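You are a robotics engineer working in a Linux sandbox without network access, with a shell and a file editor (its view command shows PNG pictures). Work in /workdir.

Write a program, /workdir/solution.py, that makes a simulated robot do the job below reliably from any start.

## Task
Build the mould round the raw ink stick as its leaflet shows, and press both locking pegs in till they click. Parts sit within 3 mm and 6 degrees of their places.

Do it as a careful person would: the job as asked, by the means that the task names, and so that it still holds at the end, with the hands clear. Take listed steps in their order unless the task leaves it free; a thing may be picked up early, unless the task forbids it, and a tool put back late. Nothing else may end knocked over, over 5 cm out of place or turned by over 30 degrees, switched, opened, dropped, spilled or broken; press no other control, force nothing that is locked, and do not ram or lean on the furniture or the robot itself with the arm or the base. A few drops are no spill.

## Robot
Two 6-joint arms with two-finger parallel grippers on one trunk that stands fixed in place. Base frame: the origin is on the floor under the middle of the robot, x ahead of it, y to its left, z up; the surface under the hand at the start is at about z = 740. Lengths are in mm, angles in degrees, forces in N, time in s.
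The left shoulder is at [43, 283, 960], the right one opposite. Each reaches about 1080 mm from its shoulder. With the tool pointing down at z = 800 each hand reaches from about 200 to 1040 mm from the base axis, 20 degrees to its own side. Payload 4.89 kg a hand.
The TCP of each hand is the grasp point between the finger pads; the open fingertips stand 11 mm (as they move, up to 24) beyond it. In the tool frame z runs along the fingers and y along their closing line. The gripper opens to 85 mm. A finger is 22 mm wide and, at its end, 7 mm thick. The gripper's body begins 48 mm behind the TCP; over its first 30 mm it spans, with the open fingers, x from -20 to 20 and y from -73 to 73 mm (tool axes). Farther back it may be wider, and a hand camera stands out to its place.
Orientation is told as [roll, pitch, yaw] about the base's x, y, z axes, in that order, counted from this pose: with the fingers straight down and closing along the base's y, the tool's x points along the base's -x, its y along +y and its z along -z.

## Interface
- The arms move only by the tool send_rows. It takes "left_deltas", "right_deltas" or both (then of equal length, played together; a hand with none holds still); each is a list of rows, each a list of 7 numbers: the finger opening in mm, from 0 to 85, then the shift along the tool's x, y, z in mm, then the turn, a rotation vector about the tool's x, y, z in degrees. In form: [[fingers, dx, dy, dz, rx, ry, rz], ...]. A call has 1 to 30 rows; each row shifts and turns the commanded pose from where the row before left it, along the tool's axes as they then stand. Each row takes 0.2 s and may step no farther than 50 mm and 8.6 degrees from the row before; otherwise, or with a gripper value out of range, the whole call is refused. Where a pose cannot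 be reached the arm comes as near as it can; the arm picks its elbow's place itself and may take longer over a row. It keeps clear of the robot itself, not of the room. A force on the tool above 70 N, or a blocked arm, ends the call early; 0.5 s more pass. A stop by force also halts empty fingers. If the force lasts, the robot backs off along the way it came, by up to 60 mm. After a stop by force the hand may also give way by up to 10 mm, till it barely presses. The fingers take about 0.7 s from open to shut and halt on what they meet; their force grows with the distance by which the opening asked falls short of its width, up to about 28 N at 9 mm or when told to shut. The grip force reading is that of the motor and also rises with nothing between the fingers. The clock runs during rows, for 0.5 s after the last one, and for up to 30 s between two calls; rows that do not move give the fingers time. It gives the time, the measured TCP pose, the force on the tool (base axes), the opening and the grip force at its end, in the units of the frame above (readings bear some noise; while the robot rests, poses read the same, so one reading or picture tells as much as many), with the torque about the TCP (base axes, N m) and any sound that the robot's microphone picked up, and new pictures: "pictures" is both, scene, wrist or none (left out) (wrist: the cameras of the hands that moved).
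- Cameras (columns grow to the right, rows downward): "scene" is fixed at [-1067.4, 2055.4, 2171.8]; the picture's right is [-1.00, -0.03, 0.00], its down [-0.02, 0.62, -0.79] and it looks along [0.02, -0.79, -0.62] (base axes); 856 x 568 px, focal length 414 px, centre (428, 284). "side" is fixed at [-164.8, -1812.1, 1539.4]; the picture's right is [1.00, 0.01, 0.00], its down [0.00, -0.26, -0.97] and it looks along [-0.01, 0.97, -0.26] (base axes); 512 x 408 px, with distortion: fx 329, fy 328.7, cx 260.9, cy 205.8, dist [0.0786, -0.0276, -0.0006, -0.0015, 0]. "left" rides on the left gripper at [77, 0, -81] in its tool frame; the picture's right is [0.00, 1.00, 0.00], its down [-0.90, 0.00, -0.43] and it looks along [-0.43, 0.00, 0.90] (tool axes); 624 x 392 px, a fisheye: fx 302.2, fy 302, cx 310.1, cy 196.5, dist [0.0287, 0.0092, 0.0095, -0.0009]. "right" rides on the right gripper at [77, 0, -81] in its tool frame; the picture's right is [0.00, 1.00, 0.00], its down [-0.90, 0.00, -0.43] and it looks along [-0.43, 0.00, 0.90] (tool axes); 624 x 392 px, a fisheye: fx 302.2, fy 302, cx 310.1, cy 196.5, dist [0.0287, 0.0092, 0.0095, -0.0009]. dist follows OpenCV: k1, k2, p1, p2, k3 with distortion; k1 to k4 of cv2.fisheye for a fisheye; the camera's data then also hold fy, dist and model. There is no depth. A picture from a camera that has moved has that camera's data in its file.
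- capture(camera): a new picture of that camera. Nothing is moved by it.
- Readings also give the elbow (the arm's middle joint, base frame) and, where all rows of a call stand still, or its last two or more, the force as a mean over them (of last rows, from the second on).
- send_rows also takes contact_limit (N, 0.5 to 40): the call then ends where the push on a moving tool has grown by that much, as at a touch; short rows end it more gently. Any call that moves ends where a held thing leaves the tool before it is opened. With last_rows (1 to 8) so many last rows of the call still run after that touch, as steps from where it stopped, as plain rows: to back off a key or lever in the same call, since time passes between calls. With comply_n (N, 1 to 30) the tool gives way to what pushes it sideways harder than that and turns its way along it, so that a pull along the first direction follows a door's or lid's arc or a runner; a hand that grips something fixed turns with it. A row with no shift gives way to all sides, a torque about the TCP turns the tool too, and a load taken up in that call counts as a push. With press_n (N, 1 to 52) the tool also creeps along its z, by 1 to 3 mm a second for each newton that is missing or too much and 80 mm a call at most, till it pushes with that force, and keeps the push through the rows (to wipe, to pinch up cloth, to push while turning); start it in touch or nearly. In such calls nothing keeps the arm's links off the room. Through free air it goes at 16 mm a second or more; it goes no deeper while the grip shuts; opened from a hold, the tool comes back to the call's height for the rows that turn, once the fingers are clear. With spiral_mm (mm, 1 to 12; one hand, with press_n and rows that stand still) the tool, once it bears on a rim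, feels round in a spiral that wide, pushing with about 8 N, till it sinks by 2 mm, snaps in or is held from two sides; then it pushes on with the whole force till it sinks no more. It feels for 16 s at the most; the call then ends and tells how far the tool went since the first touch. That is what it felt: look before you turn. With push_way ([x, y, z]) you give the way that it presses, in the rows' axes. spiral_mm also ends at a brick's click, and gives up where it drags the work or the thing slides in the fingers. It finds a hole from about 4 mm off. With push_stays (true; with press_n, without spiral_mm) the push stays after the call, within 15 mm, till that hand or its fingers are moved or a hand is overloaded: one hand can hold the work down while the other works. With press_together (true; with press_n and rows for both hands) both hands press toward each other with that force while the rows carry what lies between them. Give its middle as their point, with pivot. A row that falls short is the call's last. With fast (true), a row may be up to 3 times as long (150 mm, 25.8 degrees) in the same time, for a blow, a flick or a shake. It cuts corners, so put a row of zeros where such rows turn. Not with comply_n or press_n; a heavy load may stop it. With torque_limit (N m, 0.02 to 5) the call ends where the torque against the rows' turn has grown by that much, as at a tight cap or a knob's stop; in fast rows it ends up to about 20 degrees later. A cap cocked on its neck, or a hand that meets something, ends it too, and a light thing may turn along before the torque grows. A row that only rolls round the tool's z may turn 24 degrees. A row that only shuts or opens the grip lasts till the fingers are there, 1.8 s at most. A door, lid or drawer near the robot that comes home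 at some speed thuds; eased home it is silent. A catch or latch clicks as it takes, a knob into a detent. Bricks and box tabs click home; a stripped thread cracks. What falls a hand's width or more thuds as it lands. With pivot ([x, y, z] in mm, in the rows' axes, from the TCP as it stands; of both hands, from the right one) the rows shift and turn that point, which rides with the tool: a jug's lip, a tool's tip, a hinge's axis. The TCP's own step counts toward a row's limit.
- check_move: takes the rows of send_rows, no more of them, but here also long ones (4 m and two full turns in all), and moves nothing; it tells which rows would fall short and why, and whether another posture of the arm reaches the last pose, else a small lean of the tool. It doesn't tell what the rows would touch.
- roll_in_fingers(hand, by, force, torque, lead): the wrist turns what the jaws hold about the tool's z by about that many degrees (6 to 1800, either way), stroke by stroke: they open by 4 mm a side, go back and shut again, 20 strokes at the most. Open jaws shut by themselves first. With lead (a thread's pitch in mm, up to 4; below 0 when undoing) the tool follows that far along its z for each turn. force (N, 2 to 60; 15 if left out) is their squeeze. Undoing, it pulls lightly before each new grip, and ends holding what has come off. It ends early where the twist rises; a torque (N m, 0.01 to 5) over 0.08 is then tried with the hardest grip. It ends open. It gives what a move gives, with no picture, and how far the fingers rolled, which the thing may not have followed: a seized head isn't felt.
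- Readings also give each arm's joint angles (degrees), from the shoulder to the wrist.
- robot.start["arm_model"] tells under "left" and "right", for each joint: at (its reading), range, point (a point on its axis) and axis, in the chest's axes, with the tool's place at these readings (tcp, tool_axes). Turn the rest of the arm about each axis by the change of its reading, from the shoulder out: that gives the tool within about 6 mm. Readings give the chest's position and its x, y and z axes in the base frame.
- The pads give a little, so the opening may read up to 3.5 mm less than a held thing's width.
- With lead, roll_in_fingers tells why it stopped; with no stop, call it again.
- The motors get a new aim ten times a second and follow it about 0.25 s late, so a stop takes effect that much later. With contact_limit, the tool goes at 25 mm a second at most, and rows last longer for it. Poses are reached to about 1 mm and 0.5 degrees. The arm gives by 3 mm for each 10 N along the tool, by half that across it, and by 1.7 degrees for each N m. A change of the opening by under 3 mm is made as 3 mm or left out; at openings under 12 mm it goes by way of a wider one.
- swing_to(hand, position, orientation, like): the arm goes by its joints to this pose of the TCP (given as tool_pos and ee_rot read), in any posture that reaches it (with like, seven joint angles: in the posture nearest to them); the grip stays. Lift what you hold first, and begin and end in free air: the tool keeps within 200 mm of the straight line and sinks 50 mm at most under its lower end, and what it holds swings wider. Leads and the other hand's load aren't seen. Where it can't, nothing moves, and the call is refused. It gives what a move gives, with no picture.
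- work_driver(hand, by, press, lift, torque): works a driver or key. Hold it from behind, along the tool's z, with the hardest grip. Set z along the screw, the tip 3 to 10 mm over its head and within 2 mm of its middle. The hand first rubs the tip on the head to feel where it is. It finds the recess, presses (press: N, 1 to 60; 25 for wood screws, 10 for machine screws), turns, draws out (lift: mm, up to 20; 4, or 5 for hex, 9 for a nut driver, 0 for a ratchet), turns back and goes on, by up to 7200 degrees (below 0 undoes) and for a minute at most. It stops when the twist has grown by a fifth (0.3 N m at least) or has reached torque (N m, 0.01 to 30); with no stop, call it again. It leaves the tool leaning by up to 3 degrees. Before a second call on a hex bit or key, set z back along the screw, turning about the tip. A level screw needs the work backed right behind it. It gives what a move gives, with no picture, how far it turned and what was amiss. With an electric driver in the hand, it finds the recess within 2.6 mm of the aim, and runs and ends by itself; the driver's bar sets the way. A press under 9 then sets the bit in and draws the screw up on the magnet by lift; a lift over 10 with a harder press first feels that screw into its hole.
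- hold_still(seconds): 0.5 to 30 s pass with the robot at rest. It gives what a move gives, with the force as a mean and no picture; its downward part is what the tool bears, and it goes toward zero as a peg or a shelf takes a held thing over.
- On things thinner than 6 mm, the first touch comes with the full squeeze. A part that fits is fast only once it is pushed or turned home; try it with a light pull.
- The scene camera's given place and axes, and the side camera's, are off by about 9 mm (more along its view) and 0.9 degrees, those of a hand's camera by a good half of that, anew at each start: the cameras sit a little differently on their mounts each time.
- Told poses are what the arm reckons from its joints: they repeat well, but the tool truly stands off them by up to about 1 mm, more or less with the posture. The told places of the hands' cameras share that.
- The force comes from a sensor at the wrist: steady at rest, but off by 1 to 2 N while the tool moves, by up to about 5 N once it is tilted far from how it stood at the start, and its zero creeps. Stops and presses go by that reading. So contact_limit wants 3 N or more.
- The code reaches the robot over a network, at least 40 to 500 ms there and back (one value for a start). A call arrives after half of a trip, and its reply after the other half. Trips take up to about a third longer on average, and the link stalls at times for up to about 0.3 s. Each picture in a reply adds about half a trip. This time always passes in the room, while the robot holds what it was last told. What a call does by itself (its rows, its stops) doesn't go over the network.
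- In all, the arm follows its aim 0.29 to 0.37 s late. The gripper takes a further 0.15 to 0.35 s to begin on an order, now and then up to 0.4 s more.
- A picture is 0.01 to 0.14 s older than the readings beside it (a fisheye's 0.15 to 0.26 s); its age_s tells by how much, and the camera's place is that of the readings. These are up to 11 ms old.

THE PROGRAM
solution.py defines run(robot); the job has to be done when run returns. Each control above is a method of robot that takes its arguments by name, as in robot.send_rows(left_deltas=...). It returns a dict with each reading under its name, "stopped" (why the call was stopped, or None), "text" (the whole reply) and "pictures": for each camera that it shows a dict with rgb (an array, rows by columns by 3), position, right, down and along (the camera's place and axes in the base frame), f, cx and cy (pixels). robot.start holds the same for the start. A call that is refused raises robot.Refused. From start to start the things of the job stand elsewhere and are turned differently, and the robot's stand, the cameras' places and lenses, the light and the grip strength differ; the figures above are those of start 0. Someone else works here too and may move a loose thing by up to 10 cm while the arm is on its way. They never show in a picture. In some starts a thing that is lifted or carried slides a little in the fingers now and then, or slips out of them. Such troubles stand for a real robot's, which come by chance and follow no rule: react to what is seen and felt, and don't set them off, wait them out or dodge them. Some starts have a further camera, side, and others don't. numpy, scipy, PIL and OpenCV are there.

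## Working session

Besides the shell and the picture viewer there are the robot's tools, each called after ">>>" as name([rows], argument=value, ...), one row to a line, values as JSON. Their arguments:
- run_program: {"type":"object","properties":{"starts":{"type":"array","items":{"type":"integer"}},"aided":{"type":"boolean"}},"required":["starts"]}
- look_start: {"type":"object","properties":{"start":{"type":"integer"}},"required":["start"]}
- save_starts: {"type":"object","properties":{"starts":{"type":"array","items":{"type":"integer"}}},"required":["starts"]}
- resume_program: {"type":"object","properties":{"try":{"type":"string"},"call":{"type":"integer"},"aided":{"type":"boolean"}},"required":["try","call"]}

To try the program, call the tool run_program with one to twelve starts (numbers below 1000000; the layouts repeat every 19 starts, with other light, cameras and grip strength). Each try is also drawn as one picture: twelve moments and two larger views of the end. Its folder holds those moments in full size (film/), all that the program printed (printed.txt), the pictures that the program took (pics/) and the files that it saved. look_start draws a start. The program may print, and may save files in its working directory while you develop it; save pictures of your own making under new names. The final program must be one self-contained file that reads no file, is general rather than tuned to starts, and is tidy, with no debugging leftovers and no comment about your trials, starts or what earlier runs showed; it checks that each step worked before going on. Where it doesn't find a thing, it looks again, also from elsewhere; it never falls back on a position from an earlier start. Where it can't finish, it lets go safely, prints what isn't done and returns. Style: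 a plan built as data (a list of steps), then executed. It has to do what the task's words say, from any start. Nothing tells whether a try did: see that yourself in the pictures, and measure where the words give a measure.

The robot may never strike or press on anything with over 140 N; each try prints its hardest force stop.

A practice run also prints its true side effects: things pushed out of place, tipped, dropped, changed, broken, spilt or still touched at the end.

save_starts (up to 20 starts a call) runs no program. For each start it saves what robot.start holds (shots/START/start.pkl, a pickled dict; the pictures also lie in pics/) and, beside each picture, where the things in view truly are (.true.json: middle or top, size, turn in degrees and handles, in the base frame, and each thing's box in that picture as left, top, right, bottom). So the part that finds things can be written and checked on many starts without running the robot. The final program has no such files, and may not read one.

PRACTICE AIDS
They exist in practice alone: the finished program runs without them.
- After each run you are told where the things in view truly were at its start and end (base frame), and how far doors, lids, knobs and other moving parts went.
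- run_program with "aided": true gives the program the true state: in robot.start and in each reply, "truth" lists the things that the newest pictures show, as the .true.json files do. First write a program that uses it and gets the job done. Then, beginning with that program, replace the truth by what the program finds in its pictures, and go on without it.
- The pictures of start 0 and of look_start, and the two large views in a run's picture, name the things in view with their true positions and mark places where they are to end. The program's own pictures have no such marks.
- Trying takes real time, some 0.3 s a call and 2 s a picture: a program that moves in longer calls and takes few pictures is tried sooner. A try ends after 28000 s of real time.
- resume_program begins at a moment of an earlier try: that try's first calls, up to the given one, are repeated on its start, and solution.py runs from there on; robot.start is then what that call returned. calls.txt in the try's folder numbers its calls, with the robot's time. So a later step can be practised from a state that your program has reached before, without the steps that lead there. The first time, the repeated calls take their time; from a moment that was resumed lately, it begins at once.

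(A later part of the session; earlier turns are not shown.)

View /workdir/view/v.png

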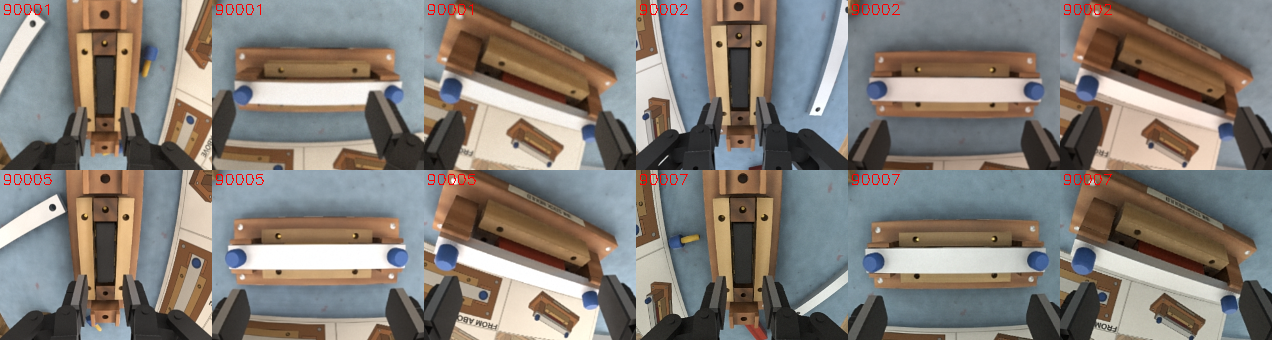

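>>> run_program(starts=[90011,90012,90013,90014,90015,90016,90017,90018,90019])

```text
start 90011: the program ran to its end; ended at 715 s after 264 calls; force stops 0; side effects: none; picture: runs/049_start90011/film.png
truly, at the start (base frame, mm): carved die middle [591.0, 134.0, 746.0], turned 0.0 degrees; end block middle [491.0, 121.0, 754.0], turned -171.0 degrees; side cheek middle [738.0, -225.0, 754.0], turned -114.0 degrees; end block middle [604.0, -131.0, 754.0], turned 9.0 degrees; side cheek middle [668.0, -349.0, 754.0], turned 14.0 degrees; raw ink stick middle [699.0, 269.0, 746.0], turned 144.0 degrees; red pressing block middle [709.0, 149.0, 749.0], turned -113.0 degrees; mould yoke middle [544.0, -2.0, 746.0], turned 35.0 degrees; blue locking peg middle [501.0, -139.0, 749.0], turned -115.0 degrees; blue locking peg middle [661.0, -173.0, 749.0], turned 162.0 degrees; brass brush cap middle [620.0, 435.0, 761.0], turned -90.0 degrees; cork stopper middle [697.0, 437.0, 751.0], turned -90.0 degrees; peg holder middle [567.0, -248.0, 756.0], turned -90.0 degrees; pocket brush middle [539.0, 485.0, 752.0], turned 0.0 degrees; brush rest middle [540.0, 500.0, 746.0], turned -90.0 degrees; white mixing dish middle [620.0, 512.0, 749.0], turned -90.0 degrees
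truly, at the end (base frame, mm): carved die middle [697.0, -50.0, 766.0], turned -90.0 degrees; end block middle [697.0, -103.0, 774.0], turned -180.0 degrees; side cheek middle [677.0, -50.0, 774.0], turned -90.0 degrees; end block middle [697.0, 3.0, 774.0], turned 0.0 degrees; side cheek middle [718.0, -50.0, 774.0], turned -90.0 degrees; raw ink stick middle [697.0, -50.0, 778.0], turned -90.0 degrees; red pressing block middle [697.0, -50.0, 793.0], turned -90.0 degrees; mould yoke middle [697.0, -50.0, 809.0], turned 90.0 degrees; blue locking peg middle [697.0, -133.0, 811.0], turned -169.0 degrees; blue locking peg middle [697.0, 33.0, 811.0], turned -162.0 degrees; pocket brush middle [539.0, 485.0, 752.0], turned 0.0 degrees; brush rest middle [540.0, 500.0, 746.0], turned -90.0 degrees; brass brush cap middle [620.0, 435.0, 761.0], turned -90.0 degrees; white mixing dish middle [620.0, 512.0, 749.0], turned -90.0 degrees; blue-bound cane middle [525.0, -755.0, 755.0], turned -179.0 degrees; white-bound cane middle [571.0, -755.0, 755.0], turned -179.0 degrees

start 90012: the program ran to its end; ended at 703 s after 262 calls; force stops 0; side effects: none; picture: runs/049_start90012/film.png
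truly, at the start (base frame, mm): carved die middle [570.0, 300.0, 746.0], turned 9.0 degrees; end block middle [690.0, 408.0, 754.0], turned -44.0 degrees; side cheek middle [676.0, -68.0, 754.0], turned -29.0 degrees; end block middle [602.0, 53.0, 754.0], turned -67.0 degrees; side cheek middle [552.0, -213.0, 754.0], turned 35.0 degrees; raw ink stick middle [555.0, 391.0, 746.0], turned 108.0 degrees; red pressing block middle [721.0, 302.0, 749.0], turned -144.0 degrees; mould yoke middle [537.0, 134.0, 746.0], turned -101.0 degrees; blue locking peg middle [856.0, -156.0, 750.0], turned -174.0 degrees; blue locking peg middle [784.0, -150.0, 749.0], turned -143.0 degrees; peg holder middle [567.0, -98.0, 756.0], turned -90.0 degrees; brass brush cap middle [620.0, 585.0, 761.0], turned -90.0 degrees; cork stopper middle [697.0, 587.0, 751.0], turned -90.0 degrees
truly, at the end (base frame, mm): carved die middle [697.0, 100.0, 766.0], turned -90.0 degrees; end block middle [697.0, 153.0, 774.0], turned -90.0 degrees; side cheek middle [676.0, 100.0, 774.0], turned -90.0 degrees; side cheek middle [718.0, 100.0, 774.0], turned 90.0 degrees; red pressing block middle [697.0, 101.0, 793.0], turned 90.0 degrees; mould yoke middle [697.0, 100.0, 809.0], turned 90.0 degrees; blue locking peg middle [697.0, 183.0, 811.0], turned -158.0 degrees; blue locking peg middle [697.0, 17.0, 811.0], turned 142.0 degrees; blue-bound cane middle [525.0, -605.0, 755.0], turned -179.0 degrees; pocket brush middle [539.0, 635.0, 752.0], turned 0.0 degrees; white-bound cane middle [571.0, -605.0, 755.0], turned -179.0 degrees; brush rest middle [540.0, 650.0, 746.0], turned -90.0 degrees; cane rest middle [592.0, -605.0, 746.0], turned -90.0 degrees; red-bound cane middle [617.0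, -605.0, 755.0], turned -179.0 degrees; white mixing dish middle [620.0, 662.0, 749.0], turned -90.0 degrees; black-bound cane middle [663.0, -605.0, 755.0], turned -179.0 degrees

start 90013: the program ran to its end; ended at 3541 s after 1446 calls; force stops 0; side effects: none; picture: runs/049_start90013/film.png
truly, at the start (base frame, mm): carved die middle [669.0, 306.0, 746.0], turned -65.0 degrees; end block middle [613.0, 189.0, 754.0], turned 26.0 degrees; side cheek middle [549.0, -241.0, 754.0], turned -81.0 degrees; end block middle [701.0, 200.0, 754.0], turned -3.0 degrees; side cheek middle [759.0, -229.0, 754.0], turned -18.0 degrees; raw ink stick middle [576.0, 25.0, 746.0], turned -133.0 degrees; red pressing block middle [766.0, 315.0, 749.0], turned 38.0 degrees; mould yoke middle [658.0, 51.0, 746.0], turned -93.0 degrees; blue locking peg middle [790.0, -302.0, 749.0], turned -94.0 degrees; blue locking peg middle [610.0, -340.0, 749.0], turned -170.0 degrees; peg holder middle [617.0, -248.0, 756.0], turned -90.0 degrees; brass brush cap middle [670.0, 435.0, 761.0], turned -90.0 degrees; pocket brush middle [589.0, 485.0, 752.0], turned 0.0 degrees; cork stopper middle [747.0, 437.0, 751.0], turned -90.0 degrees; brush rest middle [590.0, 500.0, 746.0], turned -90.0 degrees; white mixing dish middle [670.0, 512.0, 749.0], turned -90.0 degrees
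truly, at the end (base frame, mm): carved die middle [600.0, -120.0, 752.0], turned -30.0 degrees; end block middle [613.0, 189.0, 754.0], turned 26.0 degrees; side cheek middle [549.0, -241.0, 754.0], turned -81.0 degrees; end block middle [701.0, 200.0, 754.0], turned -3.0 degrees; side cheek middle [759.0, -229.0, 754.0], turned -18.0 degrees; raw ink stick middle [576.0, 25.0, 746.0], turned -133.0 degrees; red pressing block middle [766.0, 315.0, 749.0], turned 38.0 degrees; mould yoke middle [658.0, 51.0, 746.0], turned -93.0 degrees; blue locking peg middle [790.0, -302.0, 749.0], turned -94.0 degrees; blue locking peg middle [610.0, -340.0, 749.0], turned -170.0 degrees; brass brush cap middle [670.0, 435.0, 761.0], turned -90.0 degrees; blue-bound cane middle [575.0, -755.0, 755.0], turned -179.0 degrees; white-bound cane middle [621.0, -755.0, 755.0], turned -179.0 degrees; cane rest middle [642.0, -755.0, 746.0], turned -90.0 degrees; peg holder middle [617.0, -248.0, 756.0], turned -90.0 degrees; teal water pot middle [747.0, 515.0, 761.0], turned -90.0 degrees
lay the carved die on its pins: the carved die slipped from the fingers
lay the carved die on its pins: the carved die slipped from the fingers
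lay the carved die on its pins: the carved die was not taken the right way
lay the carved die on its pins: the carved die was not taken the right way
lay the carved die on its pins: the carved die was not taken the right way
lay the carved die on its pins: the carved die was not taken the right way
lay the carved die on its pins: the carved die was not taken the right way
lay the carved die on its pins: the carved die was not taken the right way
lay the carved die on its pins: the carved die was not taken the right way
lay the carved die on its pins: the carved die was not taken the right way
lay the carved die on its pins: the carved die was not taken the right way
lay the carved die on its pins: the carved die was not taken the right way
lay the carved die on its pins: the carved die was not taken the right way
lay the carved die on its pins: the carved die was not taken the right way
lay the carved die on its pins: the carved die was not taken the right way
lay the carved die on its pins: the carved die was not taken the right way
lay the carved die on its pins: the carved die was not taken the right way
lay the carved die on its pins: the carved die was not taken the right way
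lay the carved die on its pins: the carved die was not taken the right way
lay the carved die on its pins: the carved die slipped from the fingers
lay the carved die on its pins: the carved die was not taken the right way
lay the carved die on its pins: the carved die was not taken the right way
lay the carved die on its pins: the carved die was not taken the right way
lay the carved die on its pins: the carved die was not taken the right way
Not done: lay the carved die on its pins; set the first end block; set the second end block; set the first side cheek; set the second side cheek; put in the ink stick; put in the pressing block; lay the yoke on the posts; stick the first peg in; press the first peg home; stick the second peg in; press the second peg home; check the finished mould

start 90014: the program ran to its end; ended at 777 s after 278 calls; force stops 0; side effects: none; picture: runs/049_start90014/film.png
truly, at the start (base frame, mm): carved die middle [576.0, 132.0, 746.0], turned -23.0 degrees; end block middle [622.0, -7.0, 754.0], turned 125.0 degrees; side cheek middle [591.0, -335.0, 754.0], turned -171.0 degrees; end block middle [671.0, 117.0, 754.0], turned -94.0 degrees; side cheek middle [806.0, -223.0, 754.0], turned -28.0 degrees; raw ink stick middle [502.0, -118.0, 746.0], turned -94.0 degrees; red pressing block middle [528.0, 36.0, 749.0], turned -87.0 degrees; mould yoke middle [572.0, -50.0, 746.0], turned -90.0 degrees; blue locking peg middle [841.0, -329.0, 749.0], turned -47.0 degrees; blue locking peg middle [627.0, -76.0, 749.0], turned 140.0 degrees; peg holder middle [567.0, -248.0, 756.0], turned -90.0 degrees; mould leaflet middle [885.0, 43.0, 873.0], turned -91.0 degrees; brass brush cap middle [620.0, 435.0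, 761.0], turned -90.0 degrees; cork stopper middle [697.0, 437.0, 751.0], turned -90.0 degrees
truly, at the end (base frame, mm): carved die middle [697.0, -50.0, 766.0], turned 90.0 degrees; end block middle [697.0, 3.0, 774.0], turned 0.0 degrees; side cheek middle [718.0, -50.0, 774.0], turned 90.0 degrees; end block middle [697.0, -103.0, 774.0], turned -90.0 degrees; side cheek middle [676.0, -50.0, 774.0], turned -90.0 degrees; raw ink stick middle [697.0, -49.0, 778.0], turned -90.0 degrees; red pressing block middle [698.0, -49.0, 793.0], turned -90.0 degrees; mould yoke middle [697.0, -50.0, 809.0], turned -90.0 degrees; blue locking peg middle [697.0, 33.0, 811.0], turned 169.0 degrees; blue locking peg middle [697.0, -133.0, 811.0], turned 162.0 degrees; pocket brush middle [539.0, 485.0, 752.0], turned 0.0 degrees; brush rest middle [540.0, 500.0, 746.0], turned -90.0 degrees; white mixing dish middle [620.0, 512.0, 749.0], turned -90.0 degrees; blue-bound cane middle [525.0, -755.0, 755.0], turned -179.0 degrees; white-bound cane middle [571.0, -755.0, 755.0], turned -179.0 degrees; teal water pot middle [697.0, 515.0, 761.0], turned -90.0 degrees
lay the yoke on the posts: the yoke slipped from the fingers

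start 90015: the program ran to its end; ended at 861 s after 274 calls; force stops 0; side effects: none; picture: runs/049_start90015/film.png
truly, at the start (base frame, mm): carved die middle [616.0, -134.0, 746.0], turned -119.0 degrees; end block middle [717.0, 128.0, 754.0], turned 1.0 degrees; side cheek middle [488.0, -250.0, 754.0], turned -87.0 degrees; end block middle [644.0, 104.0, 754.0], turned 27.0 degrees; side cheek middle [676.0, -276.0, 754.0], turned 60.0 degrees; raw ink stick middle [578.0, 245.0, 746.0], turned 43.0 degrees; red pressing block middle [726.0, 176.0, 749.0], turned 179.0 degrees; mould yoke middle [506.0, -39.0, 746.0], turned -67.0 degrees; blue locking peg middle [582.0, -335.0, 749.0], turned 177.0 degrees; blue locking peg middle [763.0, -13.0, 749.0], turned 133.0 degrees; peg holder middle [567.0, -248.0, 756.0], turned -90.0 degrees; mould leaflet middle [903.0, -50.0, 873.0], turned -90.0 degrees
truly, at the end (base frame, mm): end block middle [697.0, -103.0, 774.0], turned 0.0 degrees; side cheek middle [718.0, -50.0, 774.0], turned -90.0 degrees; end block middle [697.0, 3.0, 774.0], turned 0.0 degrees; side cheek middle [676.0, -49.0, 774.0], turned 90.0 degrees; raw ink stick middle [697.0, -49.0, 778.0], turned -90.0 degrees; red pressing block middle [697.0, -49.0, 793.0], turned 90.0 degrees; mould yoke middle [698.0, -50.0, 809.0], turned 90.0 degrees; blue locking peg middle [697.0, 33.0, 811.0], turned 145.0 degrees; pocket brush middle [539.0, 485.0, 752.0], turned 0.0 degrees; brush rest middle [540.0, 500.0, 746.0], turned -90.0 degrees; brass brush cap middle [620.0, 435.0, 761.0], turned -90.0 degrees; white mixing dish middle [620.0, 512.0, 749.0], turned -90.0 degrees; blue-bound cane middle [525.0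, -755.0, 755.0], turned -179.0 degrees; white-bound cane middle [571.0, -755.0, 755.0], turned -179.0 degrees; teal water pot middle [697.0, 515.0, 761.0], turned -90.0 degrees; cane rest middle [592.0, -755.0, 746.0], turned -90.0 degrees
stick the first peg in: the locking peg does not lie as it did

start 90016: the program ran to its end; ended at 885 s after 307 calls; force stops 0; side effects: none; picture: runs/049_start90016/film.png
truly, at the start (base frame, mm): carved die middle [579.0, 384.0, 746.0], turned -30.0 degrees; end block middle [506.0, 110.0, 754.0], turned 165.0 degrees; side cheek middle [590.0, 76.0, 754.0], turned -105.0 degrees; end block middle [824.0, 373.0, 754.0], turned -62.0 degrees; side cheek middle [793.0, -193.0, 754.0], turned -168.0 degrees; raw ink stick middle [767.0, 236.0, 746.0], turned -109.0 degrees; red pressing block middle [499.0, 54.0, 749.0], turned -8.0 degrees; mould yoke middle [621.0, 241.0, 746.0], turned -3.0 degrees; blue locking peg middle [588.0, 186.0, 750.0], turned 155.0 degrees; blue locking peg middle [494.0, -39.0, 749.0], turned 89.0 degrees; peg holder middle [567.0, -148.0, 756.0], turned -90.0 degrees; brass brush cap middle [620.0, 535.0, 761.0], turned -90.0 degrees; pocket brush middle [539.0, 585.0, 752.0], turned 0.0 degrees; cork stopper middle [697.0, 537.0, 751.0], turned -90.0 degrees
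truly, at the end (base frame, mm): carved die middle [697.0, 50.0, 766.0], turned -90.0 degrees; end block middle [697.0, -3.0, 774.0], turned 90.0 degrees; side cheek middle [677.0, 50.0, 774.0], turned 90.0 degrees; end block middle [697.0, 103.0, 774.0], turned -90.0 degrees; side cheek middle [718.0, 50.0, 774.0], turned -90.0 degrees; red pressing block middle [697.0, 49.0, 793.0], turned 90.0 degrees; mould yoke middle [697.0, 50.0, 809.0], turned -90.0 degrees; blue locking peg middle [697.0, 133.0, 811.0], turned -175.0 degrees; blue locking peg middle [697.0, -33.0, 811.0], turned 164.0 degrees; pocket brush middle [539.0, 585.0, 752.0], turned 0.0 degrees; brush rest middle [540.0, 600.0, 746.0], turned -90.0 degrees; blue-bound cane middle [525.0, -655.0, 755.0], turned -179.0 degrees; white-bound cane middle [571.0, -655.0, 755.0], turned -179.0 degrees; brass brush cap middle [620.0, 535.0, 761.0], turned -90.0 degrees; cane rest middle [592.0, -655.0, 746.0], turned -90.0 degrees; white mixing dish middle [620.0, 612.0, 749.0], turned -90.0 degrees
lay the carved die on its pins: the carved die slipped from the fingers
put in the pressing block: the pressing block slipped from the fingers

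start 90017: the program ran to its end; ended at 728 s after 262 calls; force stops 0; side effects: none; picture: runs/049_start90017/film.png
truly, at the start (base frame, mm): carved die middle [566.0, 314.0, 746.0], turned 49.0 degrees; end block middle [681.0, 257.0, 754.0], turned 15.0 degrees; side cheek middle [572.0, -2.0, 754.0], turned -87.0 degrees; end block middle [755.0, 219.0, 754.0], turned 140.0 degrees; side cheek middle [766.0, -37.0, 754.0], turned -92.0 degrees; raw ink stick middle [737.0, 329.0, 746.0], turned -110.0 degrees; red pressing block middle [506.0, 56.0, 749.0], turned 133.0 degrees; mould yoke middle [552.0, 150.0, 746.0], turned 13.0 degrees; blue locking peg middle [633.0, -222.0, 750.0], turned 166.0 degrees; blue locking peg middle [619.0, 37.0, 749.0], turned 108.0 degrees; peg holder middle [567.0, -148.0, 756.0], turned -90.0 degrees; brass brush cap middle [620.0, 535.0, 761.0], turned -90.0 degrees; cork stopper middle [697.0, 537.0, 751.0], turned -90.0 degrees; pocket brush middle [539.0, 585.0, 752.0], turned 0.0 degrees; brush rest middle [540.0, 600.0, 746.0], turned -90.0 degrees
truly, at the end (base frame, mm): carved die middle [697.0, 51.0, 766.0], turned 90.0 degrees; end block middle [697.0, 103.0, 774.0], turned 180.0 degrees; side cheek middle [718.0, 50.0, 774.0], turned -90.0 degrees; end block middle [697.0, -2.0, 774.0], turned 90.0 degrees; side cheek middle [676.0, 50.0, 774.0], turned -90.0 degrees; raw ink stick middle [697.0, 50.0, 778.0], turned 89.0 degrees; red pressing block middle [698.0, 51.0, 793.0], turned 90.0 degrees; mould yoke middle [697.0, 51.0, 809.0], turned -90.0 degrees; blue locking peg middle [697.0, 133.0, 811.0], turned -136.0 degrees; blue locking peg middle [697.0, -33.0, 811.0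], turned -164.0 degrees; pocket brush middle [539.0, 585.0, 752.0], turned 0.0 degrees; blue-bound cane middle [525.0, -655.0, 755.0], turned -179.0 degrees; brush rest middle [540.0, 600.0, 746.0], turned -90.0 degrees; white-bound cane middle [571.0, -655.0, 755.0], turned -179.0 degrees; brass brush cap middle [620.0, 535.0, 761.0], turned -90.0 degrees; cane rest middle [592.0, -655.0, 746.0], turned -90.0 degrees

start 90018: the program ran to its end; ended at 730 s after 256 calls; force stops 0; side effects: none; picture: runs/049_start90018/film.png
truly, at the start (base frame, mm): carved die middle [568.0, 163.0, 746.0], turned -25.0 degrees; end block middle [585.0, 259.0, 754.0], turned -6.0 degrees; side cheek middle [621.0, -177.0, 754.0], turned -178.0 degrees; end block middle [573.0, 333.0, 754.0], turned -50.0 degrees; side cheek middle [722.0, -34.0, 754.0], turned 0.0 degrees; raw ink stick middle [600.0, 396.0, 746.0], turned -9.0 degrees; red pressing block middle [758.0, 345.0, 749.0], turned -43.0 degrees; mould yoke middle [671.0, 266.0, 746.0], turned -90.0 degrees; blue locking peg middle [676.0, 126.0, 749.0], turned -111.0 degrees; blue locking peg middle [594.0, 57.0, 749.0], turned 19.0 degrees; peg holder middle [617.0, -98.0, 756.0], turned -90.0 degrees
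truly, at the end (base frame, mm): end block middle [747.0, 152.0, 774.0], turned 90.0 degrees; side cheek middle [768.0, 100.0, 774.0], turned -90.0 degrees; end block middle [747.0, 47.0, 774.0], turned 0.0 degrees; side cheek middle [726.0, 100.0, 774.0], turned 90.0 degrees; raw ink stick middle [748.0, 100.0, 778.0], turned 89.0 degrees; red pressing block middle [747.0, 100.0, 793.0], turned 90.0 degrees; mould yoke middle [747.0, 100.0, 809.0], turned -90.0 degrees; blue locking peg middle [747.0, 17.0, 811.0], turned 169.0 degrees; blue locking peg middle [747.0, 183.0, 811.0], turned -170.0 degrees; blue-bound cane middle [575.0, -605.0, 755.0], turned -179.0 degrees; pocket brush middle [589.0, 635.0, 752.0], turned 0.0 degrees; white-bound cane middle [621.0, -605.0, 755.0], turned -179.0 degrees; brush rest middle [590.0, 650.0, 746.0], turned -90.0 degrees; cane rest middle [642.0, -605.0, 746.0], turned -90.0 degrees; red-bound cane middle [667.0, -605.0, 755.0], turned -179.0 degrees; white mixing dish middle [670.0, 662.0, 749.0], turned -90.0 degrees

start 90019: the program ran to its end; ended at 721 s after 264 calls; force stops 0; side effects: none; picture: runs/049_start90019/film.png
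truly, at the start (base frame, mm): carved die middle [541.0, 204.0, 746.0], turned 120.0 degrees; end block middle [773.0, -150.0, 754.0], turned 24.0 degrees; side cheek middle [691.0, -267.0, 754.0], turned -174.0 degrees; end block middle [496.0, 112.0, 754.0], turned -171.0 degrees; side cheek middle [665.0, -386.0, 754.0], turned 31.0 degrees; raw ink stick middle [504.0, -180.0, 746.0], turned 111.0 degrees; red pressing block middle [729.0, 136.0, 749.0], turned -113.0 degrees; mould yoke middle [602.0, -86.0, 746.0], turned 70.0 degrees; blue locking peg middle [493.0, -31.0, 749.0], turned -169.0 degrees; blue locking peg middle [480.0, -321.0, 749.0], turned -123.0 degrees; brass brush cap middle [620.0, 385.0, 761.0], turned -90.0 degrees; peg holder middle [567.0, -298.0, 756.0], turned -90.0 degrees; cork stopper middle [697.0, 387.0, 751.0], turned -90.0 degrees; pocket brush middle [539.0, 435.0, 752.0], turned 0.0 degrees; brush rest middle [540.0, 450.0, 746.0], turned -90.0 degrees; white mixing dish middle [620.0, 462.0, 749.0], turned -90.0 degrees
truly, at the end (base frame, mm): carved die middle [697.0, -100.0, 766.0], turned 90.0 degrees; end block middle [697.0, -153.0, 774.0], turned -90.0 degrees; side cheek middle [718.0, -99.0, 774.0], turned 90.0 degrees; end block middle [697.0, -47.0, 774.0], turned -180.0 degrees; side cheek middle [676.0, -99.0, 774.0], turned -90.0 degrees; raw ink stick middle [697.0, -100.0, 778.0], turned 91.0 degrees; red pressing block middle [697.0, -100.0, 793.0], turned -90.0 degrees; mould yoke middle [697.0, -99.0, 809.0], turned 90.0 degrees; blue locking peg middle [697.0, -183.0, 811.0], turned -178.0 degrees; blue locking peg middle [697.0, -17.0, 811.0], turned -162.0 degrees; pocket brush middle [539.0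, 435.0, 752.0], turned 0.0 degrees; brush rest middle [540.0, 450.0, 746.0], turned -90.0 degrees; white mixing dish middle [620.0, 462.0, 749.0], turned -90.0 degrees; brass brush cap middle [620.0, 385.0, 761.0], turned -90.0 degrees; peg holder middle [567.0, -298.0, 756.0], turned -90.0 degrees; paint block middle [662.0, 630.0, 753.0], turned -90.0 degrees
```

```bash
cd /workdir && ls runs/049_start90013 | head && cat runs/049_start90013/printed.txt | head -50 && ls runs/049_start90013/pics | wc -l && head -150 runs/049_start90013/calls.txt | cut -c1-220
```

```text
calls.txt
film
film.png
pics
printed.txt
solution.py
lay the carved die on its pins: the carved die slipped from the fingers
lay the carved die on its pins: the carved die slipped from the fingers
lay the carved die on its pins: the carved die was not taken the right way
lay the carved die on its pins: the carved die was not taken the right way
lay the carved die on its pins: the carved die was not taken the right way
lay the carved die on its pins: the carved die was not taken the right way
lay the carved die on its pins: the carved die was not taken the right way
lay the carved die on its pins: the carved die was not taken the right way
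lay the carved die on its pins: the carved die was not taken the right way
lay the carved die on its pins: the carved die was not taken the right way
lay the carved die on its pins: the carved die was not taken the right way
lay the carved die on its pins: the carved die was not taken the right way
lay the carved die on its pins: the carved die was not taken the right way
lay the carved die on its pins: the carved die was not taken the right way
lay the carved die on its pins: the carved die was not taken the right way
lay the carved die on its pins: the carved die was not taken the right way
lay the carved die on its pins: the carved die was not taken the right way
lay the carved die on its pins: the carved die was not taken the right way
lay the carved die on its pins: the carved die was not taken the right way
lay the carved die on its pins: the carved die slipped from the fingers
lay the carved die on its pins: the carved die was not taken the right way
lay the carved die on its pins: the carved die was not taken the right way
lay the carved die on its pins: the carved die was not taken the right way
lay the carved die on its pins: the carved die was not taken the right way
Not done: lay the carved die on its pins; set the first end block; set the second end block; set the first side cheek; set the second side cheek; put in the ink stick; put in the pressing block; lay the yoke on the posts; stick the first peg in; press the first peg home; stick the second peg in; press the second peg home; check the finished mould
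808
1 4.2 s send_rows
2 6.9 s send_rows
3 6.9 s capture
4 10.9 s send_rows
5 11.0 s capture
6 16.3 s send_rows
7 20.8 s send_rows
8 20.9 s capture
9 24.8 s send_rows
10 24.9 s capture
11 35.6 s send_rows
12 35.6 s capture
13 41.2 s send_rows
14 41.2 s capture
15 48.6 s send_rows
16 49.8 s send_rows
17 49.8 s capture
18 55.3 s send_rows
19 55.4 s capture
20 59.3 s send_rows
21 59.4 s capture
22 63.8 s send_rows
23 63.9 s capture
24 69.8 s send_rows
25 69.8 s capture
26 84.7 s send_rows
27 90.7 s send_rows
28 90.7 s capture
29 96.2 s send_rows
30 96.3 s capture
31 103.6 s send_rows
32 104.7 s send_rows
33 104.7 s capture
34 110.2 s send_rows
35 110.3 s capture
36 114.2 s send_rows
37 114.2 s capture
38 118.7 s send_rows
39 118.7 s capture
40 124.6 s send_rows
41 124.6 s capture
42 146.7 s send_rows
43 146.7 s capture
44 152.3 s send_rows
45 152.3 s capture
46 154.6 s send_rows
47 157.7 s send_rows
48 159.8 s send_rows
49 162.1 s send_rows
50 162.2 s capture
51 164.9 s send_rows
52 166.8 s send_rows
53 169.5 s send_rows
54 174.2 s send_rows
55 174.3 s capture
56 180.4 s send_rows
57 180.4 s capture
58 185.7 s send_rows
59 185.7 s capture
60 190.4 s send_rows
61 190.4 s capture
62 195.7 s send_rows
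63 195.8 s capture
64 204.3 s send_rows
65 204.3 s capture
66 206.6 s send_rows
67 209.5 s send_rows
68 211.4 s send_rows
69 213.7 s send_rows
70 213.8 s capture
71 221.6 s send_rows
72 221.7 s capture
73 224.1 s send_rows
74 229.6 s send_rows
75 231.5 s send_rows
76 235.4 s send_rows
77 238.0 s send_rows
78 238.0 s capture
79 240.3 s send_rows
80 243.2 s send_rows
81 245.1 s send_rows
82 247.4 s send_rows
83 247.4 s capture
84 250.8 s send_rows
85 250.8 s capture
86 253.3 s send_rows
87 258.4 s send_rows
88 260.3 s send_rows
89 264.4 s send_rows
90 267.0 s send_rows
91 267.0 s capture
92 269.4 s send_rows
93 272.3 s send_rows
94 274.2 s send_rows
95 276.5 s send_rows
96 276.6 s capture
97 280.1 s send_rows
98 280.2 s capture
99 282.7 s send_rows
100 287.8 s send_rows
101 289.9 s send_rows
102 294.0 s send_rows
103 296.6 s send_rows
104 296.6 s capture
105 298.9 s send_rows
106 301.8 s send_rows
107 303.7 s send_rows
108 306.0 s send_rows
109 306.1 s capture
110 309.2 s send_rows
111 311.3 s send_rows
112 314.4 s send_rows
113 320.4 s send_rows
114 320.5 s capture
115 326.6 s send_rows
116 326.7 s capture
117 332.0 s send_rows
118 332.1 s capture
119 336.8 s send_rows
120 336.8 s capture
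121 342.1 s send_rows
122 342.2 s capture
123 351.7 s send_rows
124 351.8 s capture
125 354.0 s send_rows
126 357.1 s send_rows
127 359.1 s send_rows
128 361.4 s send_rows
129 361.4 s capture
130 364.6 s send_rows
131 364.6 s capture
132 367.0 s send_rows
133 372.5 s send_rows
134 374.4 s send_rows
135 378.5 s send_rows
136 381.1 s send_rows
137 381.1 s capture
138 383.3 s send_rows
139 386.3 s send_rows
140 388.2 s send_rows
141 390.5 s send_rows
142 390.5 s capture
143 393.9 s send_rows
144 393.9 s capture
145 396.4 s send_rows
146 401.5 s send_rows
147 403.4 s send_rows
148 407.6 s send_rows
149 410.1 s send_rows
150 410.2 s capture
```

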